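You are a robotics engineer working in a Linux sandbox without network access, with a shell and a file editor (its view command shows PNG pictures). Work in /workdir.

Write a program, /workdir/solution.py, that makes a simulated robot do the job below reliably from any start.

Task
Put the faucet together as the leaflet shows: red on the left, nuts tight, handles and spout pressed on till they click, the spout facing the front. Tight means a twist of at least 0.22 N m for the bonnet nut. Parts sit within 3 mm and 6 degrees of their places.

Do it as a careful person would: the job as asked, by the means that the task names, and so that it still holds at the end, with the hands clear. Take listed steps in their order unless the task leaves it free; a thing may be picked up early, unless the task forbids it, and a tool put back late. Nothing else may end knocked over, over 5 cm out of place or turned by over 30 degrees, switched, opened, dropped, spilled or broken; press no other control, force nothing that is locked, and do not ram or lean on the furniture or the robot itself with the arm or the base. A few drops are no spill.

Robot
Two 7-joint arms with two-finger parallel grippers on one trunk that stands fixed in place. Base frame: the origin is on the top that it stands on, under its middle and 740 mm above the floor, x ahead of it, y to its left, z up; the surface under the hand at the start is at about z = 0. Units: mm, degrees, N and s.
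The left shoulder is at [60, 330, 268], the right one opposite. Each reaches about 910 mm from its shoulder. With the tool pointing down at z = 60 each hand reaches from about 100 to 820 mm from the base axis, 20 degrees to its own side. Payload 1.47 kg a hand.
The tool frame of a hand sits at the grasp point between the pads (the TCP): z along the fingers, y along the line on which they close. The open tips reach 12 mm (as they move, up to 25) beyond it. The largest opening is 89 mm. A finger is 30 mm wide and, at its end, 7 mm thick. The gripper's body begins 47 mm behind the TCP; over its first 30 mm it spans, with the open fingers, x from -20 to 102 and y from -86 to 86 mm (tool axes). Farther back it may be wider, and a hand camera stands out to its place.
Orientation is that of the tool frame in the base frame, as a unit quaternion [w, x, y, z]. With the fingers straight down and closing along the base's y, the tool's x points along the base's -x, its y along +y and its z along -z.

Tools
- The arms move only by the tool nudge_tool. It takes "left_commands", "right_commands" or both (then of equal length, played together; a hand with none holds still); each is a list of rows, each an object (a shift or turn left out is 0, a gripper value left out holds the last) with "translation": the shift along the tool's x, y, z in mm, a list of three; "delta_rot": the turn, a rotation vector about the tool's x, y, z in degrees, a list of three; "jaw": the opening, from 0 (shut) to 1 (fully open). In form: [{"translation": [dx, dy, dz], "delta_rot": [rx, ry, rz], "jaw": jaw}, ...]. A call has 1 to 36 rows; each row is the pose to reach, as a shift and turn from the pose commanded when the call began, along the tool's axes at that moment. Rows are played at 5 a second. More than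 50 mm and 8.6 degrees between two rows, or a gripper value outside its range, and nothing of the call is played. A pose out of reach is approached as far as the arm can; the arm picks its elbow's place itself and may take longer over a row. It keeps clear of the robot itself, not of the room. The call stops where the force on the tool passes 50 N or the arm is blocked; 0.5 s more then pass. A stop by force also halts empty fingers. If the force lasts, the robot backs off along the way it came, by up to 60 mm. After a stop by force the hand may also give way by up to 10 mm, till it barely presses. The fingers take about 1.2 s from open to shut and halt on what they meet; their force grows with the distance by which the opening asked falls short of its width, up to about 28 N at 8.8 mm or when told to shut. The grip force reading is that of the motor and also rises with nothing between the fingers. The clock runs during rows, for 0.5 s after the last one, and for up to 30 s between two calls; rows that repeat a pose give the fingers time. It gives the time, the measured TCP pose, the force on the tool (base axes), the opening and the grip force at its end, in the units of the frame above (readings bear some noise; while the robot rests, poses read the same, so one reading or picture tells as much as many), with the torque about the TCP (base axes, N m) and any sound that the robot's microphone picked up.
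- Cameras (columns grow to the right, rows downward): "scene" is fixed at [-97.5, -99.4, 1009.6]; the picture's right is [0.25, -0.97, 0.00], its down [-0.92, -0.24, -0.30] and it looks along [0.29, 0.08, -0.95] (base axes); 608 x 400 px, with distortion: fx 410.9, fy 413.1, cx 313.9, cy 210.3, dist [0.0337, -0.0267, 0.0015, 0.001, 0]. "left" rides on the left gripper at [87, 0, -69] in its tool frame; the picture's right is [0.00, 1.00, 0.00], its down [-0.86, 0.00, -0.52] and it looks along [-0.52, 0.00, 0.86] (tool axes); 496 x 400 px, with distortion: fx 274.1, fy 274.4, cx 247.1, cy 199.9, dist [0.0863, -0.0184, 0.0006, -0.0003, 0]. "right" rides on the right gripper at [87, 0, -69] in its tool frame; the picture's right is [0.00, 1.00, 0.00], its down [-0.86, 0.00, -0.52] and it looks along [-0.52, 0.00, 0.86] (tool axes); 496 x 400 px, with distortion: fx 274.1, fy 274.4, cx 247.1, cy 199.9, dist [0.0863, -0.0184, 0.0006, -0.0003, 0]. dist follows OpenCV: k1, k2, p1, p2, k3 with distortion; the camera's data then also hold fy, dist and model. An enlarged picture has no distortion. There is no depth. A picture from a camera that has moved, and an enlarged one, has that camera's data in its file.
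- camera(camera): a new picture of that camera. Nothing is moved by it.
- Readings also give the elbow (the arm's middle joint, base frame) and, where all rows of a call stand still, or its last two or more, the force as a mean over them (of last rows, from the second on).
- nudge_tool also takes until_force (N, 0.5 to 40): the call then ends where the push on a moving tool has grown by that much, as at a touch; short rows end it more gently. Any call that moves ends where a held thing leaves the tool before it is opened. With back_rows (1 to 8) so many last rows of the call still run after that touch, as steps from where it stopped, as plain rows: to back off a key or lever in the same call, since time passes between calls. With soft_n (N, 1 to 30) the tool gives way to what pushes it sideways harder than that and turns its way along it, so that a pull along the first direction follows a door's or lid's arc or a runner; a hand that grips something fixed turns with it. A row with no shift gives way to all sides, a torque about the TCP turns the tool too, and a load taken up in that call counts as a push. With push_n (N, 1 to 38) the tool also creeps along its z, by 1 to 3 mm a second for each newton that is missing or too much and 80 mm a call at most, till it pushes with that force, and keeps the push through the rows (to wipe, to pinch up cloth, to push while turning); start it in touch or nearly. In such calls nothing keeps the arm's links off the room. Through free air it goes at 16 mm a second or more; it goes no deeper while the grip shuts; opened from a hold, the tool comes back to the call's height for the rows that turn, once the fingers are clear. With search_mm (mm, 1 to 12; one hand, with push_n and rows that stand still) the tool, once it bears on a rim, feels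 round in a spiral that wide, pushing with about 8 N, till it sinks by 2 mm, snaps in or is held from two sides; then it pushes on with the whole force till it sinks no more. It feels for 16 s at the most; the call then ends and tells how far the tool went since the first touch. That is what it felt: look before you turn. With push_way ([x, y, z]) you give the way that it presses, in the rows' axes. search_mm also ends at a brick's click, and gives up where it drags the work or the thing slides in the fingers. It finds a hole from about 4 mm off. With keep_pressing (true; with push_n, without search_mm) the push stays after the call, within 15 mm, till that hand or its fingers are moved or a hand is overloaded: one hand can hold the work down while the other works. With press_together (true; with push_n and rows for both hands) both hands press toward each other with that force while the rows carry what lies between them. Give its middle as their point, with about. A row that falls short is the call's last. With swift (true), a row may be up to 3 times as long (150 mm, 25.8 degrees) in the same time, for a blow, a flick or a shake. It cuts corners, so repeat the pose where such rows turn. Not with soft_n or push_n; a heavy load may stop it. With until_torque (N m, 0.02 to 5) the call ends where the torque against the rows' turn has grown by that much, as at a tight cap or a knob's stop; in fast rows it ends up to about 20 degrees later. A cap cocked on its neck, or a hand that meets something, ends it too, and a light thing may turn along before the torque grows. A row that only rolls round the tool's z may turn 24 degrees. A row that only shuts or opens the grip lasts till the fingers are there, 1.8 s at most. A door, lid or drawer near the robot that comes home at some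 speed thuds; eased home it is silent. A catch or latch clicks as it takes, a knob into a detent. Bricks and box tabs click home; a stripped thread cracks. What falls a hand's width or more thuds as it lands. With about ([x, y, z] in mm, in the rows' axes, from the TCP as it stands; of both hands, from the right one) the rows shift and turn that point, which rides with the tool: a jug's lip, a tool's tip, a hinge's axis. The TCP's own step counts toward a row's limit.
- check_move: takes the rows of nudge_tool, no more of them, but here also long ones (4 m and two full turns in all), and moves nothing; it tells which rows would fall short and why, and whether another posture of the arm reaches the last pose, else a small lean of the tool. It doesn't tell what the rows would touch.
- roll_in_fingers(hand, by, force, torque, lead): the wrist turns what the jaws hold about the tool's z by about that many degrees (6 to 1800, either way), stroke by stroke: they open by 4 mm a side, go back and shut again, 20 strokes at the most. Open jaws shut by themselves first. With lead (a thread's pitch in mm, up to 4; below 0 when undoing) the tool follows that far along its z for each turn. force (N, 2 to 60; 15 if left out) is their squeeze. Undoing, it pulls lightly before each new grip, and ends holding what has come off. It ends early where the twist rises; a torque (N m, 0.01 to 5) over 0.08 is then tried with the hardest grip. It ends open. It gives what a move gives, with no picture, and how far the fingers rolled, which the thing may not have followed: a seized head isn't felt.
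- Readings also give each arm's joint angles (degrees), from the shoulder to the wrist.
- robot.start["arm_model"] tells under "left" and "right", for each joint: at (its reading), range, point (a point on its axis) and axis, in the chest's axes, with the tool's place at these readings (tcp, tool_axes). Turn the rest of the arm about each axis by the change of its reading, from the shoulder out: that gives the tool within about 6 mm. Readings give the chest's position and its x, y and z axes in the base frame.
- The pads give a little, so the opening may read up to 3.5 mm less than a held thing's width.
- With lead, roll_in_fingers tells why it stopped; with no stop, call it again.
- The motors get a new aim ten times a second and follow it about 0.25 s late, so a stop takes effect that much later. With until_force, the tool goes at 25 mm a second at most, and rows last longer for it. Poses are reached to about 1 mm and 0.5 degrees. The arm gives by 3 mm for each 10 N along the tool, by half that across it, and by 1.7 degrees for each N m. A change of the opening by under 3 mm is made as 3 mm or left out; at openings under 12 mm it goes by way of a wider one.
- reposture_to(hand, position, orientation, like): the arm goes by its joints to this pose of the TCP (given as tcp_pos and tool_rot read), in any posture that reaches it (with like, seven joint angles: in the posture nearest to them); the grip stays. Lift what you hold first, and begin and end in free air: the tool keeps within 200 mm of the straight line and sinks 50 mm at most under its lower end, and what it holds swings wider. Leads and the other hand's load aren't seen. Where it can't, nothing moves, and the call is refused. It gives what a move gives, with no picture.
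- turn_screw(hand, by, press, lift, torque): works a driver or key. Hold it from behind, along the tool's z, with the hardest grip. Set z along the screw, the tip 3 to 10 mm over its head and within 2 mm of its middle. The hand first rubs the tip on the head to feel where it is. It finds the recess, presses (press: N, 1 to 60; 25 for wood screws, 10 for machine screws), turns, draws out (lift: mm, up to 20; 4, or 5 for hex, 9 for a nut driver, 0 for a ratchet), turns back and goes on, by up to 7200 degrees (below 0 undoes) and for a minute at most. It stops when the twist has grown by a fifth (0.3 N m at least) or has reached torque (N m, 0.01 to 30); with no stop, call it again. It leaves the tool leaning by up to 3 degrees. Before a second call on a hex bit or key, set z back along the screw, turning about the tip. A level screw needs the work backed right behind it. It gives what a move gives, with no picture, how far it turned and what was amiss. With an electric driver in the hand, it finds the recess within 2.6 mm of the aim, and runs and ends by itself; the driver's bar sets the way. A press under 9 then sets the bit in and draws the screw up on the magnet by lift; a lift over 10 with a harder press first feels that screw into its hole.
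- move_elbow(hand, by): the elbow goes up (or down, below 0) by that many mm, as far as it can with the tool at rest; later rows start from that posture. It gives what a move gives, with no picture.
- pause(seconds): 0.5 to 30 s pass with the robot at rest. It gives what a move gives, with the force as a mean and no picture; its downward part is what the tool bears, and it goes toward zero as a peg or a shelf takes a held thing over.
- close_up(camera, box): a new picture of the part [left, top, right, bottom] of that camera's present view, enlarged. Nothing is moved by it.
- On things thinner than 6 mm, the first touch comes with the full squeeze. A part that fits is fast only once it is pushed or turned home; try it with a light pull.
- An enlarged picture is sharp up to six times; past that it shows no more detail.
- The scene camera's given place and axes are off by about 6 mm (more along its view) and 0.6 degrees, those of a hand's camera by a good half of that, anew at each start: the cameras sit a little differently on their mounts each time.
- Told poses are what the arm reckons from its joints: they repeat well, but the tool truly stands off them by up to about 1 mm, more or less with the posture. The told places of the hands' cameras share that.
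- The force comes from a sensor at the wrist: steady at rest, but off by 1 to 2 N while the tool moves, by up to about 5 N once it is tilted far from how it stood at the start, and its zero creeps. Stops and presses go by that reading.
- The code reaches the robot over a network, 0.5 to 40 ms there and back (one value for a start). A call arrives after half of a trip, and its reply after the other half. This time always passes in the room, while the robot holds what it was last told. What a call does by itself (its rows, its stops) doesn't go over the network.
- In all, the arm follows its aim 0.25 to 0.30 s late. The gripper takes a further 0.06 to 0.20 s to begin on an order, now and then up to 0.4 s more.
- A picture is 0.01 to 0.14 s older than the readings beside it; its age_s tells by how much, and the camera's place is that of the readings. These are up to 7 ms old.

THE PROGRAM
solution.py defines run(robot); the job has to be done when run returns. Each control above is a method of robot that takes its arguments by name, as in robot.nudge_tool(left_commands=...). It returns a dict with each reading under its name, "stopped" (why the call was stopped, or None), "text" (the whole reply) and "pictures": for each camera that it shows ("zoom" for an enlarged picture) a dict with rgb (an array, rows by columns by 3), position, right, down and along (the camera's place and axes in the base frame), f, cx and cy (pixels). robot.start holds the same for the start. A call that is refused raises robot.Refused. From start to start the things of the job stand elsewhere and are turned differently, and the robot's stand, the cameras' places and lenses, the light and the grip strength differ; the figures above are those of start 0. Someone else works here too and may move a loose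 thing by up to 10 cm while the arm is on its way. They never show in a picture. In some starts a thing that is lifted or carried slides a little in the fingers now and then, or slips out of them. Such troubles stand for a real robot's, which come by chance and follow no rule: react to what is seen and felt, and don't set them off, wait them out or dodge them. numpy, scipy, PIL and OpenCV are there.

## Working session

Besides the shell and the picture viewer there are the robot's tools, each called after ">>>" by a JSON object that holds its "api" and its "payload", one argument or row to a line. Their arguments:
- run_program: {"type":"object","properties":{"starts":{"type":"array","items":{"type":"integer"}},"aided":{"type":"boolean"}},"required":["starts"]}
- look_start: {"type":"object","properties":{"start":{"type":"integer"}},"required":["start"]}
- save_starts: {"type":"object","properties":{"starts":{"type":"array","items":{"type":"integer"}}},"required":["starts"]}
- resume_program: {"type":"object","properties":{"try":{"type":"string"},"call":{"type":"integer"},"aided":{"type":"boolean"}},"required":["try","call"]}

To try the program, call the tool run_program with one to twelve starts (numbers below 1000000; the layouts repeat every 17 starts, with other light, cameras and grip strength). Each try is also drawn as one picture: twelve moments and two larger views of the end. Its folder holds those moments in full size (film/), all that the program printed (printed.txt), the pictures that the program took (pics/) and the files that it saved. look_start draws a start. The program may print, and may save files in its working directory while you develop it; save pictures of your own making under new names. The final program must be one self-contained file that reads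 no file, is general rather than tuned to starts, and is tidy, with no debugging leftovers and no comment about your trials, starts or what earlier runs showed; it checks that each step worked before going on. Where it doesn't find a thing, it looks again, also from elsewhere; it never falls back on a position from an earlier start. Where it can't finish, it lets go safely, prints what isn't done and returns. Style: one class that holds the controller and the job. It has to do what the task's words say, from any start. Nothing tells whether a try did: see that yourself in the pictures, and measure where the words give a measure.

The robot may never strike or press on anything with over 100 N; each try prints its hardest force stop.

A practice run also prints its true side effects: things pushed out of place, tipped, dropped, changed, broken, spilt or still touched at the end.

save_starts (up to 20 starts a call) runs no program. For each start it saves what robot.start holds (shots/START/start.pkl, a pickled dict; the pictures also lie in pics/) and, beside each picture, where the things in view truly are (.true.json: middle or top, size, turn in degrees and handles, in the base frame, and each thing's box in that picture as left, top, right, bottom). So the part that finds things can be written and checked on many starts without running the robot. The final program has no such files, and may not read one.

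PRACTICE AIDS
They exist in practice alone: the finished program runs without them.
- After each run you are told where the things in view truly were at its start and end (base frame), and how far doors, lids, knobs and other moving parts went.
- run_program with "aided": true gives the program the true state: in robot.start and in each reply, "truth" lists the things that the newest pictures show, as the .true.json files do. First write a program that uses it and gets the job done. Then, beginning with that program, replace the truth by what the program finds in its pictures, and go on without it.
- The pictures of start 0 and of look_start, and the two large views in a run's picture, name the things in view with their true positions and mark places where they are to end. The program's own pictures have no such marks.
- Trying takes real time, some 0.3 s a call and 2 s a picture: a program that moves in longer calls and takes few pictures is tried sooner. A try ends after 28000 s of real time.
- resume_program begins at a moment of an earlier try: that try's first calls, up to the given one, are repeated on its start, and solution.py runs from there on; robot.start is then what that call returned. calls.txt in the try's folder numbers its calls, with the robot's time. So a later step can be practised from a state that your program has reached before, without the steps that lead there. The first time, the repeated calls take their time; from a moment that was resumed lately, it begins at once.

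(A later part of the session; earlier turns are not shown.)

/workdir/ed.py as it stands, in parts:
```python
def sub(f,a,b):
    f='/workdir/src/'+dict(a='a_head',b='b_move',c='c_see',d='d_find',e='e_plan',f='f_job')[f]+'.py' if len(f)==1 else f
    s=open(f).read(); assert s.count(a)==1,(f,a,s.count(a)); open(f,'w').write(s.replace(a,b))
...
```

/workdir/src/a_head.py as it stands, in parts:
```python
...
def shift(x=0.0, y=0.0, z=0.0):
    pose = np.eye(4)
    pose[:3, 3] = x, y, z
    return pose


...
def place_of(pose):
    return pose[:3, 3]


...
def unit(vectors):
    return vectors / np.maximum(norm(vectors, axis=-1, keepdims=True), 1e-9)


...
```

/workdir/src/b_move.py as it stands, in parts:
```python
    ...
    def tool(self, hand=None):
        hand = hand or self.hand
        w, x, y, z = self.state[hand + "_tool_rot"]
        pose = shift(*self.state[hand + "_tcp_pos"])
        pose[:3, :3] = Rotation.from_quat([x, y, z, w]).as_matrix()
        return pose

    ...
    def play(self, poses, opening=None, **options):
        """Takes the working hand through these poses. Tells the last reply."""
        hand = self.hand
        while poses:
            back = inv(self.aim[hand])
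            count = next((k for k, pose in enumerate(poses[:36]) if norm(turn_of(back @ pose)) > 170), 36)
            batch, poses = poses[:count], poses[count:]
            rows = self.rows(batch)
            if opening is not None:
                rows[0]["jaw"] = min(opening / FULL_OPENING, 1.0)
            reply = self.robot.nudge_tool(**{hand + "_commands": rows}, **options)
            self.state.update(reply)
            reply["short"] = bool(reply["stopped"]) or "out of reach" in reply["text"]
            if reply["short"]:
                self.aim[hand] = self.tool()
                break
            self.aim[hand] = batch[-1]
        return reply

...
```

```bash
cd /workdir && cat src/e_plan.py src/f_job.py
```

```text
    # ------------------------------------------------------------ choosing a grasp

    @staticmethod
    def resting(part):
        """A part's pose; without its slight lean where it stands."""
        if not upright(part.pose):
            return part.pose
        return shift(*carry(part.pose, 12 * UP) - 12 * UP) @ turn(z=bearing(part.pose[:3, 0]))

    @staticmethod
    def upright_grasps(shape, lean):
        """(Tool pose in the part's frame, width). A leaning tool holds with the low corner of its pads."""
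        x, tip, width = shape.grip
        return [(shift(x, 0, tip + 0.12 * lean) @ turn(z=yaw) @ turn(y=angle)
                 @ shift(-8 * np.sign(angle), 0, tip_reach(width)) @ DOWN, width)
                for yaw in range(0, 360, shape.period or 15) for angle in {lean, -lean}]

    @staticmethod
    def fallen_grasps(part):
        """(Tool pose in the part's frame, width), with the pads square to a piece of the part."""
        grasps = []
        for (point, way, width), roll, lean, depth in product(part.shape.holds, range(0, 360, 15),
                                                               range(-180, 180, 10), (13, 8, 4)):
            corner = 7 * np.sin(np.radians(2 * lean)) * (depth < 10)
            frame = shift(*point) @ turn(y=angle_between(UP, way)) @ turn(z=roll) @ turn(y=lean)
            x_up, y_up, z_up = (part.pose @ frame)[2, :3]
            if z_up > 0.55 and abs(y_up) < 0.6 and (part.shape.period != 90 or roll % 90 == 0):
                grasps.append((frame @ shift(abs(corner) * np.sign(x_up), 0, tip_reach(width) - depth) @ DOWN, width))
        return grasps

    def stance(self, hand, tool, width, things):
        """How awkward it is to take or let go at a tool pose, and the opening for it; None if it can't be done."""
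        if self.room(tool, width, things) < 1:
            return None
        for gap in (22, 14, 7):
            room = min(self.room(shift(z=up) @ tool, width + gap, things) for up in (0, 15, 35, 70))
            if room > gap / 7:
                if not all(self.reaches(hand, shift(z=up) @ tool) for up in (0, 80)):
                    return None
                angles = self.posture(hand, tool)[0]
                cost = (22 - gap) / 2 + max(0, 8 - room) + (angles[6] / 90) ** 2 + ((angles[3] - 122) / 40) ** 4
                return Record(cost=cost + (lean_of(tool) / 15) ** 2, opening=width + gap)
        return None

    def plans(self, part, grasps, goals, drops=(0,)):
        """Ways to take a part and leave it at one of these poses, the easiest first."""
        things, pose, picks = self.things(but=[part]), self.resting(part), []
        for grasp, width in grasps:
            if (min(lean_of(goal @ grasp) for goal in goals) < 57
                    and self.room(pose @ grasp, width + 3, [Record(shape=part.shape, pose=pose)]) > 0.5):
                bite = -distance(part.shape, np.eye(4), carry(grasp, grid(span(-14, 14, 4), (0,), tip_reach(width) - np.arange(0, 24, 4))))
                for hand in HANDS:
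                    take = self.stance(hand, pose @ grasp, width, things)
                    if take:
                        take.cost += (hand != self.hand) + 60 / (1 + (bite > 0).sum())
                        picks.append(Record(hand=hand, grasp=grasp, width=width, take=take))
        picks.sort(key=lambda pick: pick.take.cost)
        for first in range(0, min(len(picks), 96), 8):
            plans = []
            for pick, drop in product(picks[first:first + 8], drops):
                tools = [(shift(z=drop) @ goal @ pick.grasp, goal) for goal in goals]
                ways = [(self.stance(pick.hand, tool, pick.width, things), goal) for tool, goal in tools if lean_of(tool) < 57]
                ways = sorted((way for way in ways if way[0]), key=lambda way: way[0].cost)
                plans += [Record(**vars(pick), leave=leave, goal=goal, drop=drop) for leave, goal in ways[:2]]
            yield from sorted(plans, key=lambda plan: plan.take.cost + plan.leave.cost + plan.drop)

    def choose(self, part, plans):
        """The first plan that has a clear way and that the robot itself finds in reach; else None."""
        for plan in islice(plans, 30):
            self.use(plan.hand)
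            take, leave = self.resting(part) @ plan.grasp, shift(z=plan.drop) @ plan.goal @ plan.grasp
            there = self.route(self.aim[self.hand], take, plan.take.opening)
            on = self.route(take, leave, plan.width, carry(inv(plan.grasp), part.shape.skin), self.posture(self.hand, take)[0][6])
            if there and on and self.allowed(there) and self.allowed(there + on):
                return plan
        return None

    def plan_to_seat(self, part):
        seats = [self.body.pose @ part.seat @ turn(z=yaw) for yaw in range(0, 360, part.shape.period or 15)]
        drops = (0, 13) if part.shape is COLLAR else (0,)
        for lean in (0, 14, 26, 38):
            plan = self.choose(part, self.plans(part, self.upright_grasps(part.shape, lean), seats, drops))
            if plan:
                return plan
        raise RuntimeError("neither hand can take it where it stands")

    def free_spot(self, part, near):
        """A roomy place on the mat, handy to an arm and not far away."""
        spots = grid(span(240, 460, 20), span(-480, 480, 20))
        room = np.min([distance(thing.shape, thing.pose, spots + 15 * UP) for thing in self.things(but=[part])], 0)
        return spots[(np.minimum(room, 100) - 0.08 * norm(spots - near, axis=1)).argmax()]

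    def rests_for(self, part, near, tilt=0):
        """Poses in which a part can be put by: in its hole of the block, or on the mat at this tilt."""
        if part.stand is not None and self.block.pose is not None:
            return [self.block.pose @ part.stand @ turn(z=yaw) for yaw in range(-120, 121, 20)]
        lying = [turn(y=tilt) @ turn(z=spin) for spin in (range(45, 360, part.shape.period or 30) if tilt else [0])]
        spot = self.free_spot(part, near) - carry(lying[0], part.shape.skin)[:, 2].min() * UP
        return [shift(*spot) @ turn(z=yaw) @ pose for yaw in range(0, 360, 30) for pose in lying]

    # ------------------------------------------------------------ taking and leaving

    def look_again(self, part):
        """Measures a part's pose from just above it."""
        before, part.near = part.pose, carry(part.pose, part.shape.middle)
        wide, close = self.glance(), self.shoot(carry(before, part.shape.skin), 12)
        if part.stand is not None and self.block.pose is not None and upright(before) and before[2, 3] < 20:
            self.block.pose = self.fit([wide], BLOCK, self.block.pose, STANDING)
            score, pose = self.lean_in_hole([close], part, self.block.pose @ part.stand)
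        else:
            score, pose = self.locate([close], part, before, 6)
        if score < (0.55 if upright(before) else 0.35):
            part.pose = None if part.pose is before else part.pose
            raise RuntimeError("it is no longer where it was")
        part.pose = pose

    def take(self, part, plan):
        """Comes down gently round a part and grips it."""
        self.travel(shift(z=45) @ self.resting(part) @ plan.grasp, FULL_OPENING)
        self.look_again(part)
        tool = self.resting(part) @ plan.grasp
        if self.room(tool, plan.take.opening, self.things(but=[part])) < 0:
            raise RuntimeError("something has come in the way of the hand")
        self.jaws(plan.take.opening)
        self.come_down(tool)
        self.jaws(0)
        self.held = Record(part=part, pose=inv(plan.grasp), width=plan.width)
        self.check_hold()
        if upright(part.pose):
            self.look_at_grip()

    def come_down(self, tool):
        """Lowers the empty hand to a pose, and lifts it again if it meets anything."""
        start = self.aim[self.hand]
        if self.line(tool, 5, until_force=6)["short"] and self.tool()[2, 3] > tool[2, 3] + 2:
            self.go(start)
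            raise RuntimeError("the hand met something on its way down")

    def holds(self):
        return self.held is not None and abs(self.opening() - self.held.width) < 4

    def check_hold(self):
        if not self.holds():
            raise RuntimeError("it is not in the fingers")
        self.held.part.near = carry(self.tool() @ self.held.pose, self.held.part.shape.middle)

    def held_shots(self):
        """Pictures of the held part: all of it and, of a long one, the piece between the pads."""
        self.check_hold()
        shape, tool = self.held.part.shape, self.tool()
        shots = [self.shoot(carry(tool @ self.held.pose, shape.skin), 8)]
        return shots + ([self.shoot(carry(tool, 14 * UP), 18)] if shape.radius > 45 else [])

    def look_at_grip(self):
        """Measures how a part sits between the pads while it still stands on its foot."""
        part, tool, shots = self.held.part, self.tool(), self.held_shots()
        pose = tool @ self.held.pose
        pose[2, 3] = part.pose[2, 3]
        foot = shift(*carry(pose, 12 * UP) - place_of(tool)) @ tool
        slide, lean = (2, 0) if part.stand is None else (0.5, 4.5)
        poses = [about(foot, turn(y=angle)) @ pose for angle in span(-lean, lean, 0.3)]
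        screens = self.things(but=[self.stands])
        pose = self.search(shots, part.shape, poses, square(slide, 0.5), 0.4, screens=screens)[1]
        doubt = np.array([slide, slide, 0, 0.1 * lean, lean, 0])
        self.held.pose = inv(tool) @ self.fit(shots, part.shape, pose, doubt, foot, screens, (1.0, 0.5))

    def look_in_hand(self):
        """Measures how the carried part sits between the pads, where it may have slid or swung."""
        shape, tool, shots = self.held.part.shape, self.tool(), self.held_shots()
        pose, pads, screens = tool @ self.held.pose, tool @ shift(z=14), self.things(but=[self.stands])
        swings = [about(pads, turn(y=angle)) @ pose for angle in span(-12, 12, 120 / shape.radius)]
        slides = grid(span(-7, 7, 1), (0,), span(-3, 10, 1)) @ tool[:3, :3].T
        slid = self.search(shots, shape, swings, slides, 0.6, screens=screens)[1]
        doubt = np.array([3, 0.3, 1, 0.5, 5, bool(shape.period)])
        guesses = [pose] + [self.fit(shots, shape, start, doubt, pads, screens) for start in (pose, slid)]
        scores = [self.search(shots, shape, [guess], grid(), 0.25, screens=screens)[0] for guess in guesses]
        self.scores = scores, [inv(tool) @ g for g in guesses]
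        self.held.pose = inv(tool) @ guesses[np.argmax(np.add(scores, (0.03, 0.05, 0)))]

    def sink(self, tool, step=0.6):
        """Sinks slowly to a pose, or till something is touched. Tells how far the tool stays over it."""
        self.line(shift(z=-1.5) @ tool, step, until_force=2.5)
        self.check_hold()
        return self.tool()[2, 3] - tool[2, 3]

    def push(self, lowest, force):
        """Pushes down step by step and gives way to the sides, to a height, a force or a click. Tells if it clicked."""
        for _ in range(60):
            load = self.force() - self.unloaded
            if load[2] > force or self.tool()[2, 3] < lowest:
                break
            if "snap" in self.play([shift(*0.12 * load[:2], -1.2) @ self.aim[self.hand]] * 3)["text"]:
                return True
        return False

    def look_at_seat(self, goal):
        """The held part's goal as seen from just above it, which makes up for the errors of this posture."""
        part, tool = self.held.part, self.tool()
        guides = [thing for thing in [self.body] + self.parts[:4]
                  if thing is self.body or thing.done and norm((thing.pose - goal)[:2, 3]) < 10]
        shot = self.shoot(grid(goal[0, 3], goal[1, 3], (60, 100)), 22)
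        screens = self.things(but=[self.stands]) + [Record(shape=part.shape, pose=tool @ self.held.pose)]
        offsets = square(2.4, 0.15)
        scores = sum(self.likeness(shot, guide.shape, guide.pose, offsets, 0.3, screens) for guide in guides)
        self.offset = offsets[(scores - 0.01 * norm(offsets, axis=1) ** 2).argmax()], scores.max() / len(guides)
        return shift(*self.offset[0]) @ goal

    def feel_way_in(self, goal, entry):
        """Lowers the held part to a goal; where it meets a rim, it tries a little to each side."""
        height, level, probes = entry + 1, np.inf, [np.zeros(3)]
        while probes:
            probe = probes.pop(0)
            tool = shift(*probe) @ goal @ inv(self.held.pose)
            self.go(shift(z=height + 2.5) @ tool, 10)
            height = self.sink(tool)
            if 1.5 < height < self.held.part.shape.snug:
                self.push(tool[2, 3] - 3, 22)
                self.ease()
                self.look_in_hand()
                height = (self.tool() @ self.held.pose - goal)[2, 3]
            if height < 2:
                return
            if height < level - 3:
                level, goal, probes = height, shift(*probe / 2) @ goal, list(PROBES)
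            if len(probes) % 3 == 0:
                self.look_in_hand()
        raise RuntimeError("it doesn't go onto its seat")

    def let_go(self, pose, opening):
        """Opens the hand on a part that now rests at this pose, and lifts the hand off it."""
        part, self.held = self.held.part, None
        part.pose = pose
        self.ease()
        self.jaws(opening)
        top = carry(pose, part.shape.skin)[:, 2].max()
        self.go(shift(z=top + 20 - carry(self.tool(), self.hand_skin(opening))[:, 2].min()) @ self.tool(), 8)

    def leave(self, plan, seated):
        """Carries the held part to its goal and lets go of it there."""
        part = self.held.part
        self.go(shift(z=part.shape.entry + 6) @ self.tool(), 6)
        self.check_hold()
        self.travel(shift(z=part.shape.entry + 50) @ plan.goal @ inv(self.held.pose))
        self.look_in_hand()
        self.unloaded = self.force()
        goal = shift(z=plan.drop) @ (self.look_at_seat(plan.goal) if seated else plan.goal)
        if seated or part.stand is not None:
            self.feel_way_in(goal, part.shape.entry - plan.drop)
        else:
            self.go(shift(z=8) @ goal @ inv(self.held.pose), 10)
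            self.sink(shift(z=-2) @ goal @ inv(self.held.pose))
        self.let_go(plan.goal, plan.leave.opening)

    def ease(self):
        """Takes the load off the hand, so that nothing springs when it opens or lifts."""
        for _ in range(4):
            load = self.force() - self.unloaded
            if norm(load) < 3:
                break
            self.play([shift(*load * (0.12, 0.12, 0.22)) @ self.aim[self.hand]] * 2)

    def stand_up(self, part):
        """Sets a fallen part upright, or one that lies on its head onto its side."""
        for tilt in (0, part.shape.side):
            plans = self.plans(part, self.fallen_grasps(part), self.rests_for(part, place_of(part.pose), tilt))
            plan = self.choose(part, plans)
            if plan:
                self.take(part, plan)
                self.leave(plan, seated=False)
                if part.stand is not None:
                    part.stand = inv(self.block.pose) @ plan.goal
                return self.seek(part)
        raise RuntimeError("neither hand can take it where it lies")

    # ------------------------------------------------------------ the steps

    def measure(self, part, home):
        """Looks at a fitted part from two sides and notes its pose."""
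        middle, skin = carry(home, part.shape.middle), carry(home, part.shape.skin)
        shots = [self.shoot(skin, 8) for _ in self.circle_round(middle, 300, (-65, 65))]
        if part is self.rod:
            score, pose = self.lean_in_hole(shots, part, home)
        else:
            screens = self.things(but=[part, self.stands])
            yaws = [home @ turn(z=yaw) for yaw in (range(-20, 21, 4) if part.shape.period else [0])]
            pose = self.search(shots, part.shape, yaws, grid(zs=span(-6, 22, 1)), 0.6, screens=screens)[1]
            score, pose = self.locate(shots, part, pose, doubt=np.array([1, 1, 3, 0, 0, 5]))
        part.pose = pose if score > 0.45 else None

    def check_seat(self, part, lower=0.0, most_turn=5.0):
        """Raises unless a part sits at its place. One that is still loose is then put on anew."""
        home = self.body.pose @ part.seat @ shift(z=-lower)
        self.measure(part, home)
        if part.pose is not None:
            off = inv(home) @ part.pose
            if norm(place_of(off)) < 2.6 and abs(turn_of(off)[2]) < most_turn:
                part.pose = home
                return
        part.placed = part.clicked or part.turned > 0
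        part.pose = home if part.placed else part.pose
        raise RuntimeError("it doesn't sit at its place")

    def over(self, part, x, tip, opening, sweep=0):
        """An upright tool pose on a fitted part, with room for the hand to turn on by a sweep; else None."""
        spot, things = self.body.pose @ part.seat @ shift(x, 0, tip + tip_reach(opening)), self.things(but=[part])
        tools = [spot @ turn(z=yaw) @ DOWN for yaw in range(0, 360, 15)]
        for tool in sorted(tools, key=lambda tool: abs(self.posture(self.hand, tool @ turn(z=sweep / 2))[0][6])):
            turned = [tool @ turn(z=angle) for angle in span(0, sweep, 15)]
            if all(self.clearance(carry(pose, HAND_BODY), things) > 12 and self.reaches(self.hand, pose) for pose in turned):
                return tool
        return None

    def tighten(self, part):
        """Runs a bonnet nut down, stroke by stroke, till the wrist feels the twist that is asked."""
        tool, sweep = next(((tool, sweep) for sweep in (180, 120, 60)
                            if (tool := self.over(part, 0, 4, 34, sweep)) is not None), (None, 0))
        if tool is None:
            raise RuntimeError("the hand has no room to turn")
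        self.travel(shift(z=45) @ tool, 46)
        self.come_down(shift(z=-part.turned * PITCH / 360) @ tool)
        while part.turned < 2200:
            reply = self.robot.roll_in_fingers(hand=self.hand, by=sweep, lead=PITCH, torque=TIGHT)
            self.state.update(reply)
            self.aim[self.hand] = self.tool()
            part.turned += reply["fingers rolled"]
            if "rose to the torque" in reply["text"]:
                self.go(shift(z=45) @ self.tool(), 10)
                return
            self.go(shift(z=-min(part.turned * PITCH / 360, 5)) @ tool @ turn(z=sweep / 2))
            self.go(shift(z=-min(part.turned * PITCH / 360, 5)) @ tool)
        raise RuntimeError("it doesn't get tight")

    def press_home(self, part):
        """Presses on a part with the shut finger tips, harder and harder, till it clicks."""
        tool = self.over(part, part.shape.grip[0], part.shape.skin[:, 2].max(), 0)
        if tool is None:
            raise RuntimeError("the hand has no room to press")
        self.travel(shift(z=25) @ tool)
        self.jaws(0)
        self.go(shift(z=10) @ tool)
        self.unloaded = self.force()
        touch = self.line(shift(z=-4) @ tool, 1.5, until_force=4)
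        part.clicked = "snap" in touch["text"] or self.push(tool[2, 3] - 8, 41)
        self.ease()
        self.go(shift(z=25) @ self.aim[self.hand], 8)
        if not part.clicked:
            raise RuntimeError("it didn't click")

    def install(self, part):
        if not part.placed:
            self.make_ready(part)
            plan = self.plan_to_seat(part)
            self.take(part, plan)
            self.leave(plan, seated=True)
            part.placed = True
        if part.shape is NUT:
            self.tighten(part)
        elif part.shape.period and not part.clicked:
            self.check_seat(part, most_turn=3.0)
            self.press_home(part)
        self.check_seat(part, THREAD if part.shape is NUT else 0)
        part.done = True

    def make_ready(self, part):
        """Sees to it that a part is known and stands upright."""
        if part.pose is None:
            self.seek(part)
        for _ in range(3):
            if not upright(part.pose):
                self.stand_up(part)
        if not upright(part.pose):
            raise RuntimeError("it doesn't stay upright")

    def recover(self):
        """After a step went wrong: puts down what is held and lifts the hand clear."""
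        if self.holds():
            part = self.held.part
            self.go(shift(z=part.shape.entry + 10) @ self.tool(), 6)
            for goal in self.rests_for(part, place_of(self.tool())):
                leave = self.stance(self.hand, goal @ inv(self.held.pose), self.held.width, self.things())
                if leave:
                    return self.leave(Record(goal=goal, drop=0, leave=leave), seated=False)
        if self.held:
            self.held.part.pose, width, self.held = None, self.held.width, None
            self.jaws(max(width, self.opening()) + 7)
        self.go(shift(z=np.clip(240 - self.tool()[2, 3], 0, 60)) @ self.tool(), 10)

    def attempt(self, step, part):
        """Does a step on a part, anew from what is then seen and felt if it goes wrong."""
        for tries_left in range(6, -1, -1):
            try:
                return step(part)
            except (RuntimeError, self.robot.Refused) as trouble:
                print(f"{part.name}: {trouble}")
                if not tries_left:
                    raise
                self.recover()

    def run(self):
        self.survey()
        for part in (self.spout, self.rod):
            self.attempt(self.make_ready, part)
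        for part in self.parts:
            self.attempt(self.install, part)
        self.park()


def run(robot):
    FaucetJob(robot).run()
```

```bash
cd /workdir && cat dbg.py build.py ed.py oh.py res.py lg.sh; ls runs | tail -30
```

```text
# ======== debug hooks
import pickle, time, traceback
from PIL import Image
np.set_printoptions(precision=2,suppress=True,linewidth=200)
_log=open('log.txt','w'); _n=[0]; _calls=[0]; _truth={}
def log(*a): print(*a,file=_log,flush=True)
def ps(T):
    if T is None: return 'None'
    return str(np.round(place_of(T),1).tolist()).replace(' ','')+str(np.round(Rotation.from_matrix(T[:3,:3]).as_euler('xyz',degrees=True),1).tolist()).replace(' ','')
class Spy:
    def __init__(s,r): s._r=r; s.start=r.start; s.Refused=r.Refused
    def __getattr__(s,n):
        f=getattr(s._r,n)
        def g(**kw):
            _calls[0]+=1
            r=f(**kw)
            if r.get('truth') and r.get('pictures'): _truth['t']=r['truth']
            h=kw.get('hand') or ('left' if 'left_commands' in kw else 'right')
            if n=='check_move':
                if 'every' not in r['text']: log('   check',h,r['text'][:170])
            elif 't' in r and n not in('close_up','camera'):
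                w,x,y,z=r[h+'_tool_rot']; T=shift(*r[h+'_tcp_pos']); T[:3,:3]=Rotation.from_quat([x,y,z,w]).as_matrix()
                extra=[l[:150] for l in r['text'].split('\n') if not l.startswith(('left_','right_','t:','chest','stopped')) and 'joints allow' not in l]
                o={k:v for k,v in kw.items() if not k.endswith('commands') and k!='hand'}
                log(f"   #{_calls[0]} {r['t']} {h[0]} {n[:5]}{len(kw.get(h+'_commands',[]))} {o or ''} {ps(T@DOWN)} F{r[h+'_force']} o{r[h+'_opening']} g{r[h+'_gripper_force']} j{[round(a) for a in r[h+'_joint angles']]} {(r['stopped'] or '')[:90]} {extra or ''}".replace(', ',','))
            return r
        return g
_shoot=FaucetJob.shoot
def shoot(self,*a,**k):
    import sys
    s=_shoot(self,*a,**k); _n[0]+=1
    fr=sys._getframe(1); tag=fr.f_code.co_name; p=fr.f_locals.get('part')
    if tag in('look_at','<listcomp>'): tag=fr.f_back.f_code.co_name; p=fr.f_back.f_locals.get('part')
    name=f"s{_n[0]:03d}_{tag.strip('<>')}"+('_'+p.name.replace(' ','_') if p is not None else '')
    Image.fromarray(s.rgb).save(name+'.png',compress_level=3)
    d={k:v for k,v in vars(s).items() if k not in('rgb','layers','fingers')}
    d.update(seen_by=self.body_seen_by,truth=_truth.pop('t',None),lens={h:v.copy() for h,v in self.lens.items()},call=_calls[0],world={t.name:t.pose for t in [self.body,self.leaflet,self.block]+self.parts},held=self.held and (self.held.part.name,self.held.pose))
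    pickle.dump(d,open(name+'.pkl','wb')); s.name=name; s.truth=d['truth']
    log('   shot',name)
    return s
FaucetJob.shoot=shoot

def _wrap(name,after):
    f=getattr(FaucetJob,name,None)
    if f is None: return
    def g(self,*a,**k):
        t=time.time()
        try: r=f(self,*a,**k)
        except RuntimeError as e: log(f' !{name}: {e}'); raise
        m=after(self,r,*a,**k)
        if m is not None: log(f' {name}',m,f'({time.time()-t:.1f}s)')
        return r
    setattr(FaucetJob,name,g)
def world(s): return ''.join(f'\n     {t.name} {ps(t.pose)}' for t in [s.body,s.leaflet,s.block]+s.parts)
_wrap('calibrate',lambda s,r:f'{s.hand} {s.lens[s.hand]*[1,1,1,1,1,1,100]} {ps(s.body.pose)}')
_wrap('locate',lambda s,r,shots,part,pose,*a,**k:f'{part.name} {r[0]:.2f} {ps(r[1])} from {ps(pose)}' if r[0]>0.5 or not a or a[0]!=24 else None)
_wrap('survey',lambda s,r:world(s))
_wrap('choose',lambda s,r,part,plans:r and f'{part.name} {r.hand} take {ps(s.resting(part)@r.grasp@DOWN)} {r.take.cost:.1f} o{r.take.opening} leave {ps(r.goal@r.grasp@DOWN)} {r.leave.cost:.1f} o{r.leave.opening} drop {r.drop}' or 'none')
_wrap('look_at_grip',lambda s,r,**k:f'{s.held.part.name} {ps(DOWN@s.held.pose)}')
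_wrap('look_in_hand',lambda s,r,**k:f'{s.held.part.name} {ps(DOWN@s.held.pose)} '+' '.join(f'{a:.2f}{ps(DOWN@g)}' for a,g in zip(*s.scores)))
_wrap('measure',lambda s,r,part,home:f'{part.name} {ps(inv(home)@part.pose) if part.pose is not None else None}')
_wrap('lean_in_hole',lambda s,r,shots,part,pose:f'{part.name} {r[0]:.2f} {ps(r[1])} from {ps(pose)}')
_wrap('look_at_seat',lambda s,r,g:f'{s.offset}')
_wrap('sink',lambda s,r,tool,*a:f'short {r:.1f} off {(s.tool()-tool)[:2,3]}')
_wrap('fallen_pose',lambda s,r,shots,part,spot:f'{part.name} {spot} {r[0]:.2f} {ps(r[1])}')
for _k in('install','take','leave','seek','stand_up','tighten','press_home','recover'): _wrap(_k,lambda s,r,*a,**k:'ok')
def run(robot):
    pickle.dump(dict(robot.start),open('start.pkl','wb'))
    j=FaucetJob(Spy(robot))
    try: j.run()
    except Exception: log(traceback.format_exc()); print('CRASH',traceback.format_exc().strip().split('\n')[-1][:150])
import sys,glob
src=''.join(open(f).read() for f in sorted(glob.glob('/workdir/src/*.py')))
open('/workdir/main.py','w').write(src)
if 'final' not in sys.argv:
    src+=open('/workdir/dbg.py').read()
    for a in sys.argv[1:]: src+=open(a).read()
open('/workdir/solution.py','w').write(src)
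compile(src,'solution.py','exec')
def sub(f,a,b):
    f='/workdir/src/'+dict(a='a_head',b='b_move',c='c_see',d='d_find',e='e_plan',f='f_job')[f]+'.py' if len(f)==1 else f
    s=open(f).read(); assert s.count(a)==1,(f,a,s.count(a)); open(f,'w').write(s.replace(a,b))
def method(name,text):
    """replace (or with text='' delete) a method of the class"""
    import glob,re
    for f in sorted(glob.glob('/workdir/src/*.py')):
        s=open(f).read()
        m=re.search(r'(    @staticmethod\n)?    def '+name+r'\(.*?\n(?=\n    (def|@|#)|\n\n|\Z)',s,re.S)
        if m:
            t=text.strip('\n')
            open(f,'w').write(s[:m.start()]+t+'\n'+s[m.end():] if t else s[:m.start()-1]+s[m.end():]); return
    raise KeyError(name)
# offline harness
import sys,glob,pickle,time,os
import numpy as np, cv2
from PIL import Image
exec(''.join(open(f).read() for f in sorted(glob.glob('/workdir/src/*.py'))))
np.set_printoptions(precision=2,suppress=True,linewidth=200)
def ps(T):
    if T is None: return 'None'
    return str(np.round(place_of(T),1).tolist()).replace(' ','')+str(np.round(Rotation.from_matrix(T[:3,:3]).as_euler('xyz',degrees=True),1).tolist()).replace(' ','')
def job(n=0):
    st=pickle.load(open(f'/workdir/shots/{n}/start.pkl','rb'))
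    return FaucetJob(Record(start=st,Refused=ValueError))
def load(f,j=None):
    f=f.rsplit('.',1)[0] if f.endswith(('.png','.pkl')) else f
    if not os.path.exists(f+'.pkl'): f=glob.glob(f+'*.pkl')[0][:-4]
    s=Record(**pickle.load(open(f+'.pkl','rb'))); s.rgb=np.array(Image.open(f+'.png').convert('RGB')); s.layers={}; s.name=f
    if j:
        j.lens=s.lens; j.hand=s.hand
        for t in [j.body,j.leaflet,j.block]+j.parts: t.pose=s.world[t.name]
        j.held=s.held and Record(part=part_of(j,s.held[0]),pose=s.held[1])
    return s
def part_of(j,name): return next(p for p in j.parts if name in p.name)
def draw(j,s,items,k=2,screens=()):
    im=cv2.resize(s.rgb,None,fx=k,fy=k,interpolation=cv2.INTER_CUBIC)
    for shape,pose in items:
        if pose is None: continue
        p,_=j.outline(s,shape,pose,screens)
        for q in j.project(s,carry(pose,p))[0]: cv2.circle(im,tuple(np.clip(np.round((q+.5)*k-.5),-9,9999).astype(int).tolist()),1,(255,0,255),-1)
        for c,p in shape.marks.items():
            p=p[j.in_sight(s,shape,pose,p,screens)]
            if shape in (LEAFLET,BLOCK) if False else (shape is LEAFLET or shape is BLOCK):
              for q in j.project(s,carry(pose,p))[0]: cv2.circle(im,tuple(np.clip(np.round((q+.5)*k-.5),-9,9999).astype(int).tolist()),1,(0,255,255),-1)
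    return im
def sheet(ims,cols,out='/workdir/v/m.png',rot=True):
    w=max(i.shape[1] for i in ims); h=max(i.shape[0] for i in ims)
    W=np.zeros((h*((len(ims)+cols-1)//cols),w*cols,3),np.uint8)
    for k,i in enumerate(ims):
        if rot: i=i[::-1,::-1]
        W[k//cols*h:k//cols*h+i.shape[0],k%cols*w:k%cols*w+i.shape[1]]=i
    Image.fromarray(W).save(out)

# resume support: rebuild the state from a saved shot
def resume(robot,prefix,done,start=0):
    import glob
    d=pickle.load(open(glob.glob('/workdir/'+prefix+'*.pkl')[0],'rb'))
    st=pickle.load(open(f'/workdir/{prefix.rsplit("/",1)[0]}/start.pkl','rb')) if start is None else pickle.load(open(f'/workdir/shots/{start}/start.pkl','rb'))
    spy=Spy(robot); now=dict(robot.start); spy.start=st
    j=FaucetJob(spy); j.state.update(now); j.state.update(robot.pause(seconds=0.5))
    j.aim={h:j.tool(h) for h in HANDS}; j.lens=d['lens']; j.hand=d['hand']
    for t in [j.body,j.leaflet,j.block]+j.parts: t.pose=d['world'][t.name]
    j.body_seen_by=d.get('seen_by',{})
    for p in j.parts[:done]: p.placed=p.done=p.clicked=True
    return j
# lg.sh run  from-pattern to-pattern : condensed log
sed -n "/$2/,/$3/p" runs/$1/log.txt | grep -v '^   shot s[0-9]*_identify' | sed 's/stopped in row \([0-9]*\) ([a-z]* hand): the force on the tool changed.*/STOP\1/' | cut -c1-${4:-200}
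010_start0
011_start0
012_start0
012_start1
012_start11
012_start13
012_start2
012_start3
012_start4
012_start5
012_start6
012_start7
012_start8
012_start9
013_start0
013_start11
013_start14
014_start0
014_start11
015_start0
016_start0
017_start1
017_start2
017_start3
017_start4
017_start5
017_start6
017_start7
017_start8
018_start6
```

```bash
cd /workdir && grep -rh -o "commanded pose now[^'\"]*" runs/*/calls.txt runs/*/log.txt 2>/dev/null | sort | uniq -c | head; cat dbg.py | grep -n "extra"; head -c 600 runs/017_start5/calls.txt
```

```text
      7 commanded pose now lies on the row
24:                extra=[l[:150] for l in r['text'].split('\n') if not l.startswith(('left_','right_','t:','chest','stopped')) and 'joints allow' not in l]
26:                log(f"   #{_calls[0]} {r['t']} {h[0]} {n[:5]}{len(kw.get(h+'_commands',[]))} {o or ''} {ps(T@DOWN)} F{r[h+'_force']} o{r[h+'_opening']} g{r[h+'_gripper_force']} j{[round(a) for a in r[h+'_joint angles']]} {(r['stopped'] or '')[:90]} {extra or ''}".replace(', ',','))
1 1.0 s nudge_tool
2 2.1 s nudge_tool
3 7.1 s nudge_tool
4 9.7 s nudge_tool
5 15.5 s nudge_tool
6 15.5 s close_up
7 19.4 s nudge_tool
8 19.4 s close_up
9 22.4 s nudge_tool
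10 22.4 s close_up
11 26.1 s nudge_tool
12 26.2 s close_up
13 28.5 s nudge_tool
14 28.5 s close_up
15 32.3 s nudge_tool
16 32.3 s close_up
17 35.3 s nudge_tool
18 35.3 s close_up
19 38.3 s nudge_tool
20 38.3 s close_up
21 38.8 s close_up
22 40.2 s close_up
23 42.0 s close_up
24 43.6 s close_up
25 44.8 s close_up
26 46.1 s close_up
27 47.4 s close_up
28 48.7 s close_up
29 50.2 s close_up
30 51.7 s close_up
31 53.1 s close_up
```

```bash
cd /workdir && grep -rh "commanded pose now" runs/*/log.txt runs/*/printed.txt 2>/dev/null | head -3 | cut -c1-600
```

```text
178.0 move [369.4,1.2,74.6] {'until_force': 5} -> [369.3,0.7,83.1] [0.0,-0.3,-0.3] F[0.1,-0.1,-0.1] Tz -0.01 o41.2 g26.3 stopped in row 16 (right hand): the force on the tool changed by as much as was asked; the commanded pose now lies on the row's line,as far along as the tool got ["stopped in row 16 (right hand): the force on the tool changed by as much as was asked; the commanded pose now lies on the row's line,as far along as the tool got"]
195.9 move [362.8,-49.7,69.3] {'until_force': 5} -> [362.8,-49.9,91.9] [0.3,0.2,-89.8] F[-0.6,-0.4,1.4] Tz -0.02 o34.4 g27.9 stopped in row 7 (right hand): the force on the tool changed by as much as was asked; the commanded pose now lies on the row's line,as far along as the tool got ["stopped in row 7 (right hand): the force on the tool changed by as much as was asked; the commanded pose now lies on the row's line,as far along as the tool got"]
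235.6 move [369.4,1.2,130.0] {'until_force': 3} -> [370.0,2.0,141.8] [-0.2,0.2,0.2] F[0.0,-0.1,0.7] Tz 0.0 o0.0 g21.4 stopped in row 4 (right hand): the force on the tool changed by as much as was asked; the commanded pose now lies on the row's line,as far along as the tool got 
```

```bash
cd /workdir && python3 - <<'E'
from ed import *
sub('b','''            if reply["short"]:
                self.aim[hand] = self.tool()
                break
''','''            if "as far along as the tool got" in reply["text"]:
                way = unit(place_of(batch[-1] - self.aim[hand]))
                self.aim[hand] = shift(*way * (way @ place_of(self.tool() - self.aim[hand]))) @ self.aim[hand]
                break
            if reply["short"]:
                self.aim[hand] = self.tool()
                break
''')
E
python3 build.py && echo ok
```

```text
ok
```

>>> {"api": "run_program", "payload": {
  "starts": [1,2,4,5,6,7],
  "aided": true
}}

```text
start 1: the program ran to its end; ended at 179 s after 111 calls; force stops 0; side effects: fc hot is still touched; picture: runs/019_start1/film.png
truly, at the start (base frame, mm): hot cartridge middle [161.0, 191.0, 28.0], turned -126.0 degrees; trim bell middle [508.0, -142.0, 18.0], turned 11.0 degrees; cold cartridge middle [278.0, 162.0, 28.0], turned -174.0 degrees; trim bell middle [238.0, -99.0, 18.0], turned -57.0 degrees; spout collar middle [391.0, -484.0, 12.0], turned -23.0 degrees; lift rod middle [398.0, 244.0, 66.0], turned -79.0 degrees; bonnet nut middle [223.0, -342.0, 7.0], turned -115.0 degrees; hot handle middle [362.0, -407.0, 16.0], turned -89.0 degrees; bonnet nut middle [220.0, -435.0, 7.0], turned 49.0 degrees; cold handle middle [508.0, -365.0, 16.0], turned -85.0 degrees; faucet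 spout middle [440.0, 142.0, 84.0], turned -79.0 degrees; leaflet middle [671.0, -138.0, 133.0], turned -90.0 degrees; drilled block middle [438.0, 182.0, 14.0], turned -79.0 degrees
truly, at the end (base frame, mm): hot cartridge middle [160.0, 192.0, 41.0], turned -125.0 degrees; trim bell middle [508.0, -142.0, 18.0], turned 11.0 degrees; cold cartridge middle [278.0, 162.0, 28.0], turned -174.0 degrees; trim bell middle [238.0, -99.0, 18.0], turned -57.0 degrees; spout collar middle [391.0, -484.0, 12.0], turned -23.0 degrees; lift rod middle [398.0, 244.0, 66.0], turned -79.0 degrees; bonnet nut middle [223.0, -342.0, 7.0], turned -115.0 degrees; bonnet nut middle [220.0, -435.0, 7.0], turned 49.0 degrees; cold handle middle [508.0, -365.0, 16.0], turned -85.0 degrees; faucet spout middle [440.0, 142.0, 84.0], turned -79.0 degrees; drilled block middle [438.0, 182.0, 14.0], turned -79.0 degrees
hot cartridge: a move ended early: out of reach
CRASH RuntimeError: a move ended early: out of reach

start 2: the program ran to its end; ended at 1694 s after 838 calls; force stops 0; side effects: none; picture: runs/019_start2/film.png
truly, at the start (base frame, mm): hot cartridge middle [190.0, 76.0, 28.0], turned -168.0 degrees; trim bell middle [295.0, -607.0, 18.0], turned 12.0 degrees; cold cartridge middle [289.0, -29.0, 28.0], turned -43.0 degrees; trim bell middle [280.0, -178.0, 18.0], turned 10.0 degrees; spout collar middle [176.0, -264.0, 12.0], turned -78.0 degrees; lift rod middle [373.0, 189.0, 66.0], turned -86.0 degrees; bonnet nut middle [199.0, -388.0, 7.0], turned 56.0 degrees; hot handle middle [404.0, -534.0, 16.0], turned -63.0 degrees; bonnet nut middle [264.0, -453.0, 7.0], turned -106.0 degrees; cold handle middle [498.0, -336.0, 16.0],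 turned -58.0 degrees; faucet spout middle [403.0, 83.0, 84.0], turned -86.0 degrees; drilled block middle [406.0, 123.0, 14.0], turned -86.0 degrees; leaflet middle [660.0, -306.0, 133.0], turned -92.0 degrees
truly, at the end (base frame, mm): trim bell middle [370.0, -251.0, 62.0], turned 147.0 degrees; trim bell middle [369.0, -150.0, 62.0], turned -39.0 degrees; spout collar middle [363.0, -199.0, 56.0], turned -43.0 degrees; lift rod middle [373.0, 189.0, 66.0], turned -86.0 degrees; hot handle middle [370.0, -149.0, 101.0], turned 1.0 degrees; cold handle middle [370.0, -251.0, 101.0], turned -90.0 degrees; faucet spout middle [319.0, -200.0, 125.0], turned -90.0 degrees
spout: it doesn't sit at its place
spout: it is not in sight
spout: it is not in sight
spout: it is not in sight
spout: it is not in sight
spout: it is not in sight
spout: it is not in sight
CRASH RuntimeError: it is not in sight

start 4: the program ran to its end; ended at 1238 s after 621 calls; force stops 0; side effects: none; picture: runs/019_start4/film.png
truly, at the start (base frame, mm): hot cartridge middle [417.0, 52.0, 28.0], turned -73.0 degrees; trim bell middle [180.0, 9.0, 18.0], turned -58.0 degrees; cold cartridge middle [256.0, -39.0, 28.0], turned 172.0 degrees; trim bell middle [448.0, -14.0, 18.0], turned 110.0 degrees; spout collar middle [118.0, -133.0, 12.0], turned 102.0 degrees; lift rod middle [380.0, 382.0, 66.0], turned -122.0 degrees; bonnet nut middle [265.0, -195.0, 7.0], turned -68.0 degrees; hot handle middle [435.0, -302.0, 16.0], turned 90.0 degrees; bonnet nut middle [317.0, -275.0, 7.0], turned -77.0 degrees; cold handle middle [343.0, -199.0, 16.0], turned -59.0 degrees; faucet spout middle [342.0, 279.0, 84.0], turned -122.0 degrees; leaflet middle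 [611.0, 75.0, 133.0], turned -87.0 degrees; drilled block middle [368.0, 310.0, 14.0], turned -122.0 degrees
truly, at the end (base frame, mm): hot cartridge middle [320.0, 51.0, 73.0], turned -58.0 degrees; trim bell middle [319.0, -51.0, 62.0], turned -45.0 degrees; cold cartridge middle [320.0, -51.0, 73.0], turned -144.0 degrees; trim bell middle [320.0, 51.0, 62.0], turned 115.0 degrees; spout collar middle [314.0, 0.0, 56.0], turned 102.0 degrees; lift rod middle [345.0, -2.0, 104.0], turned -142.0 degrees; hot handle middle [320.0, 51.0, 101.0], turned -180.0 degrees; cold handle middle [320.0, -51.0, 101.0], turned 0.0 degrees; faucet spout middle [274.0, -1.0, 125.0], turned -88.0 degrees
hot trim bell: a move ended early: stopped in row 12 (left hand): the held thing left the tool; the commanded pose is now the measured one
cold trim bell: a move ended early: stopped in row 11 (left hand): the held thing left the tool; the commanded pose is now the measured one

start 5: the program ran to its end; ended at 1266 s after 692 calls; force stops 0; side effects: none; picture: runs/019_start5/film.png
truly, at the start (base frame, mm): hot cartridge middle [224.0, 58.0, 28.0], turned 104.0 degrees; trim bell middle [425.0, -8.0, 18.0], turned -170.0 degrees; cold cartridge middle [419.0, 278.0, 28.0], turned 7.0 degrees; trim bell middle [26.0, -190.0, 18.0], turned 107.0 degrees; spout collar middle [509.0, -361.0, 12.0], turned -164.0 degrees; lift rod middle [194.0, 376.0, 66.0], turned -66.0 degrees; bonnet nut middle [342.0, -234.0, 7.0], turned -89.0 degrees; hot handle middle [384.0, -332.0, 16.0], turned -150.0 degrees; bonnet nut middle [122.0, -188.0, 7.0], turned 133.0 degrees; cold handle middle [478.0, -203.0, 16.0], turned -90.0 degrees; faucet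 spout middle [258.0, 287.0, 84.0], turned -66.0 degrees; leaflet middle [592.0, 89.0, 133.0], turned -86.0 degrees; drilled block middle [247.0, 326.0, 14.0], turned -66.0 degrees
truly, at the end (base frame, mm): trim bell middle [320.0, 50.0, 62.0], turned -155.0 degrees; cold cartridge middle [320.0, -51.0, 73.0], turned -38.0 degrees; trim bell middle [319.0, -51.0, 62.0], turned 107.0 degrees; spout collar middle [314.0, -1.0, 56.0], turned -88.0 degrees; lift rod middle [343.0, 0.0, 104.0], turned -76.0 degrees; hot handle middle [320.0, 51.0, 101.0], turned -90.0 degrees; cold handle middle [320.0, -51.0, 101.0], turned 0.0 degrees; faucet spout middle [274.0, -1.0, 125.0], turned -88.0 degrees

start 6: the program ran to its end; ended at 2321 s after 1201 calls; force stops 0; side effects: none; picture: runs/019_start6/film.png
truly, at the start (base frame, mm): hot cartridge middle [199.0, 456.0, 28.0], turned 149.0 degrees; trim bell middle [430.0, -328.0, 18.0], turned 150.0 degrees; cold cartridge middle [358.0, 212.0, 28.0], turned -103.0 degrees; trim bell middle [128.0, -218.0, 18.0], turned -81.0 degrees; spout collar middle [316.0, -339.0, 12.0], turned -112.0 degrees; lift rod middle [196.0, 343.0, 66.0], turned -74.0 degrees; bonnet nut middle [175.0, -34.0, 7.0], turned 96.0 degrees; hot handle middle [333.0, -253.0, 16.0], turned -91.0 degrees; bonnet nut middle [218.0, -105.0, 7.0], turned -91.0 degrees; cold handle middle [456.0, -124.0, 16.0], turned -109.0 degrees; faucet spout middle [247.0, 246.0, 84.0], turned -74.0 degrees; drilled block middle [241.0, 286.0, 14.0], turned -74.0 degrees; leaflet middle [659.0, 23.0, 133.0], turned -91.0 degrees
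truly, at the end (base frame, mm): trim bell middle [370.0, 101.0, 62.0], turned -165.0 degrees; cold cartridge middle [370.0, -1.0, 73.0], turned -132.0 degrees; trim bell middle [370.0, 0.0, 62.0], turned 145.0 degrees; spout collar middle [362.0, 51.0, 56.0], turned -27.0 degrees; hot handle middle [370.0, 101.0, 101.0], turned 0.0 degrees; cold handle middle [370.0, -1.0, 101.0], turned -90.0 degrees; faucet spout middle [319.0, 50.0, 125.0], turned -90.0 degrees
hot cartridge: it doesn't go onto its seat
hot cartridge: it doesn't go onto its seat
hot cartridge: it doesn't go onto its seat
hot cartridge: it doesn't go onto its seat
spout: it doesn't sit at its place
spout: it is not in sight
spout: it is not in sight
spout: it is not in sight
spout: it is not in sight
spout: it is not in sight
spout: it is not in sight
CRASH RuntimeError: it is not in sight

start 7: the program ran to its end; ended at 360 s after 324 calls; force stops 0; side effects: none; picture: runs/019_start7/film.png
truly, at the start (base frame, mm): hot cartridge middle [465.0, -241.0, 28.0], turned -5.0 degrees; trim bell middle [361.0, -614.0, 18.0], turned 125.0 degrees; cold cartridge middle [209.0, -79.0, 28.0], turned -103.0 degrees; trim bell middle [286.0, -708.0, 18.0], turned -22.0 degrees; spout collar middle [230.0, -305.0, 12.0], turned 83.0 degrees; lift rod middle [358.0, 137.0, 66.0], turned -105.0 degrees; bonnet nut middle [191.0, -405.0, 7.0], turned -78.0 degrees; hot handle middle [490.0, -541.0, 16.0], turned 14.0 degrees; bonnet nut middle [251.0, -460.0, 7.0], turned -103.0 degrees; cold handle middle [478.0, -352.0, 16.0], turned -80.0 degrees; faucet spout middle [396.0, -120.0, 13.0], turned -175.0 degrees; drilled block middle [367.0, 64.0, 14.0], turned -105.0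 degrees
truly, at the end (base frame, mm): hot cartridge middle [465.0, -241.0, 28.0], turned -5.0 degrees; trim bell middle [361.0, -614.0, 18.0], turned 125.0 degrees; cold cartridge middle [209.0, -79.0, 28.0], turned -103.0 degrees; trim bell middle [286.0, -708.0, 18.0], turned -22.0 degrees; spout collar middle [230.0, -305.0, 12.0], turned 83.0 degrees; lift rod middle [358.0, 137.0, 66.0], turned -105.0 degrees; bonnet nut middle [191.0, -405.0, 7.0], turned -78.0 degrees; hot handle middle [490.0, -541.0, 16.0], turned 14.0 degrees; bonnet nut middle [251.0, -460.0, 7.0], turned -103.0 degrees; cold handle middle [478.0, -352.0, 16.0], turned -80.0 degrees; faucet spout middle [396.0, -120.0, 13.0], turned -175.0 degrees
spout: neither hand can take it where it lies
spout: neither hand can take it where it lies
spout: neither hand can take it where it lies
spout: neither hand can take it where it lies
spout: neither hand can take it where it lies
spout: neither hand can take it where it lies
spout: neither hand can take it where it lies
CRASH RuntimeError: neither hand can take it where it lies
```

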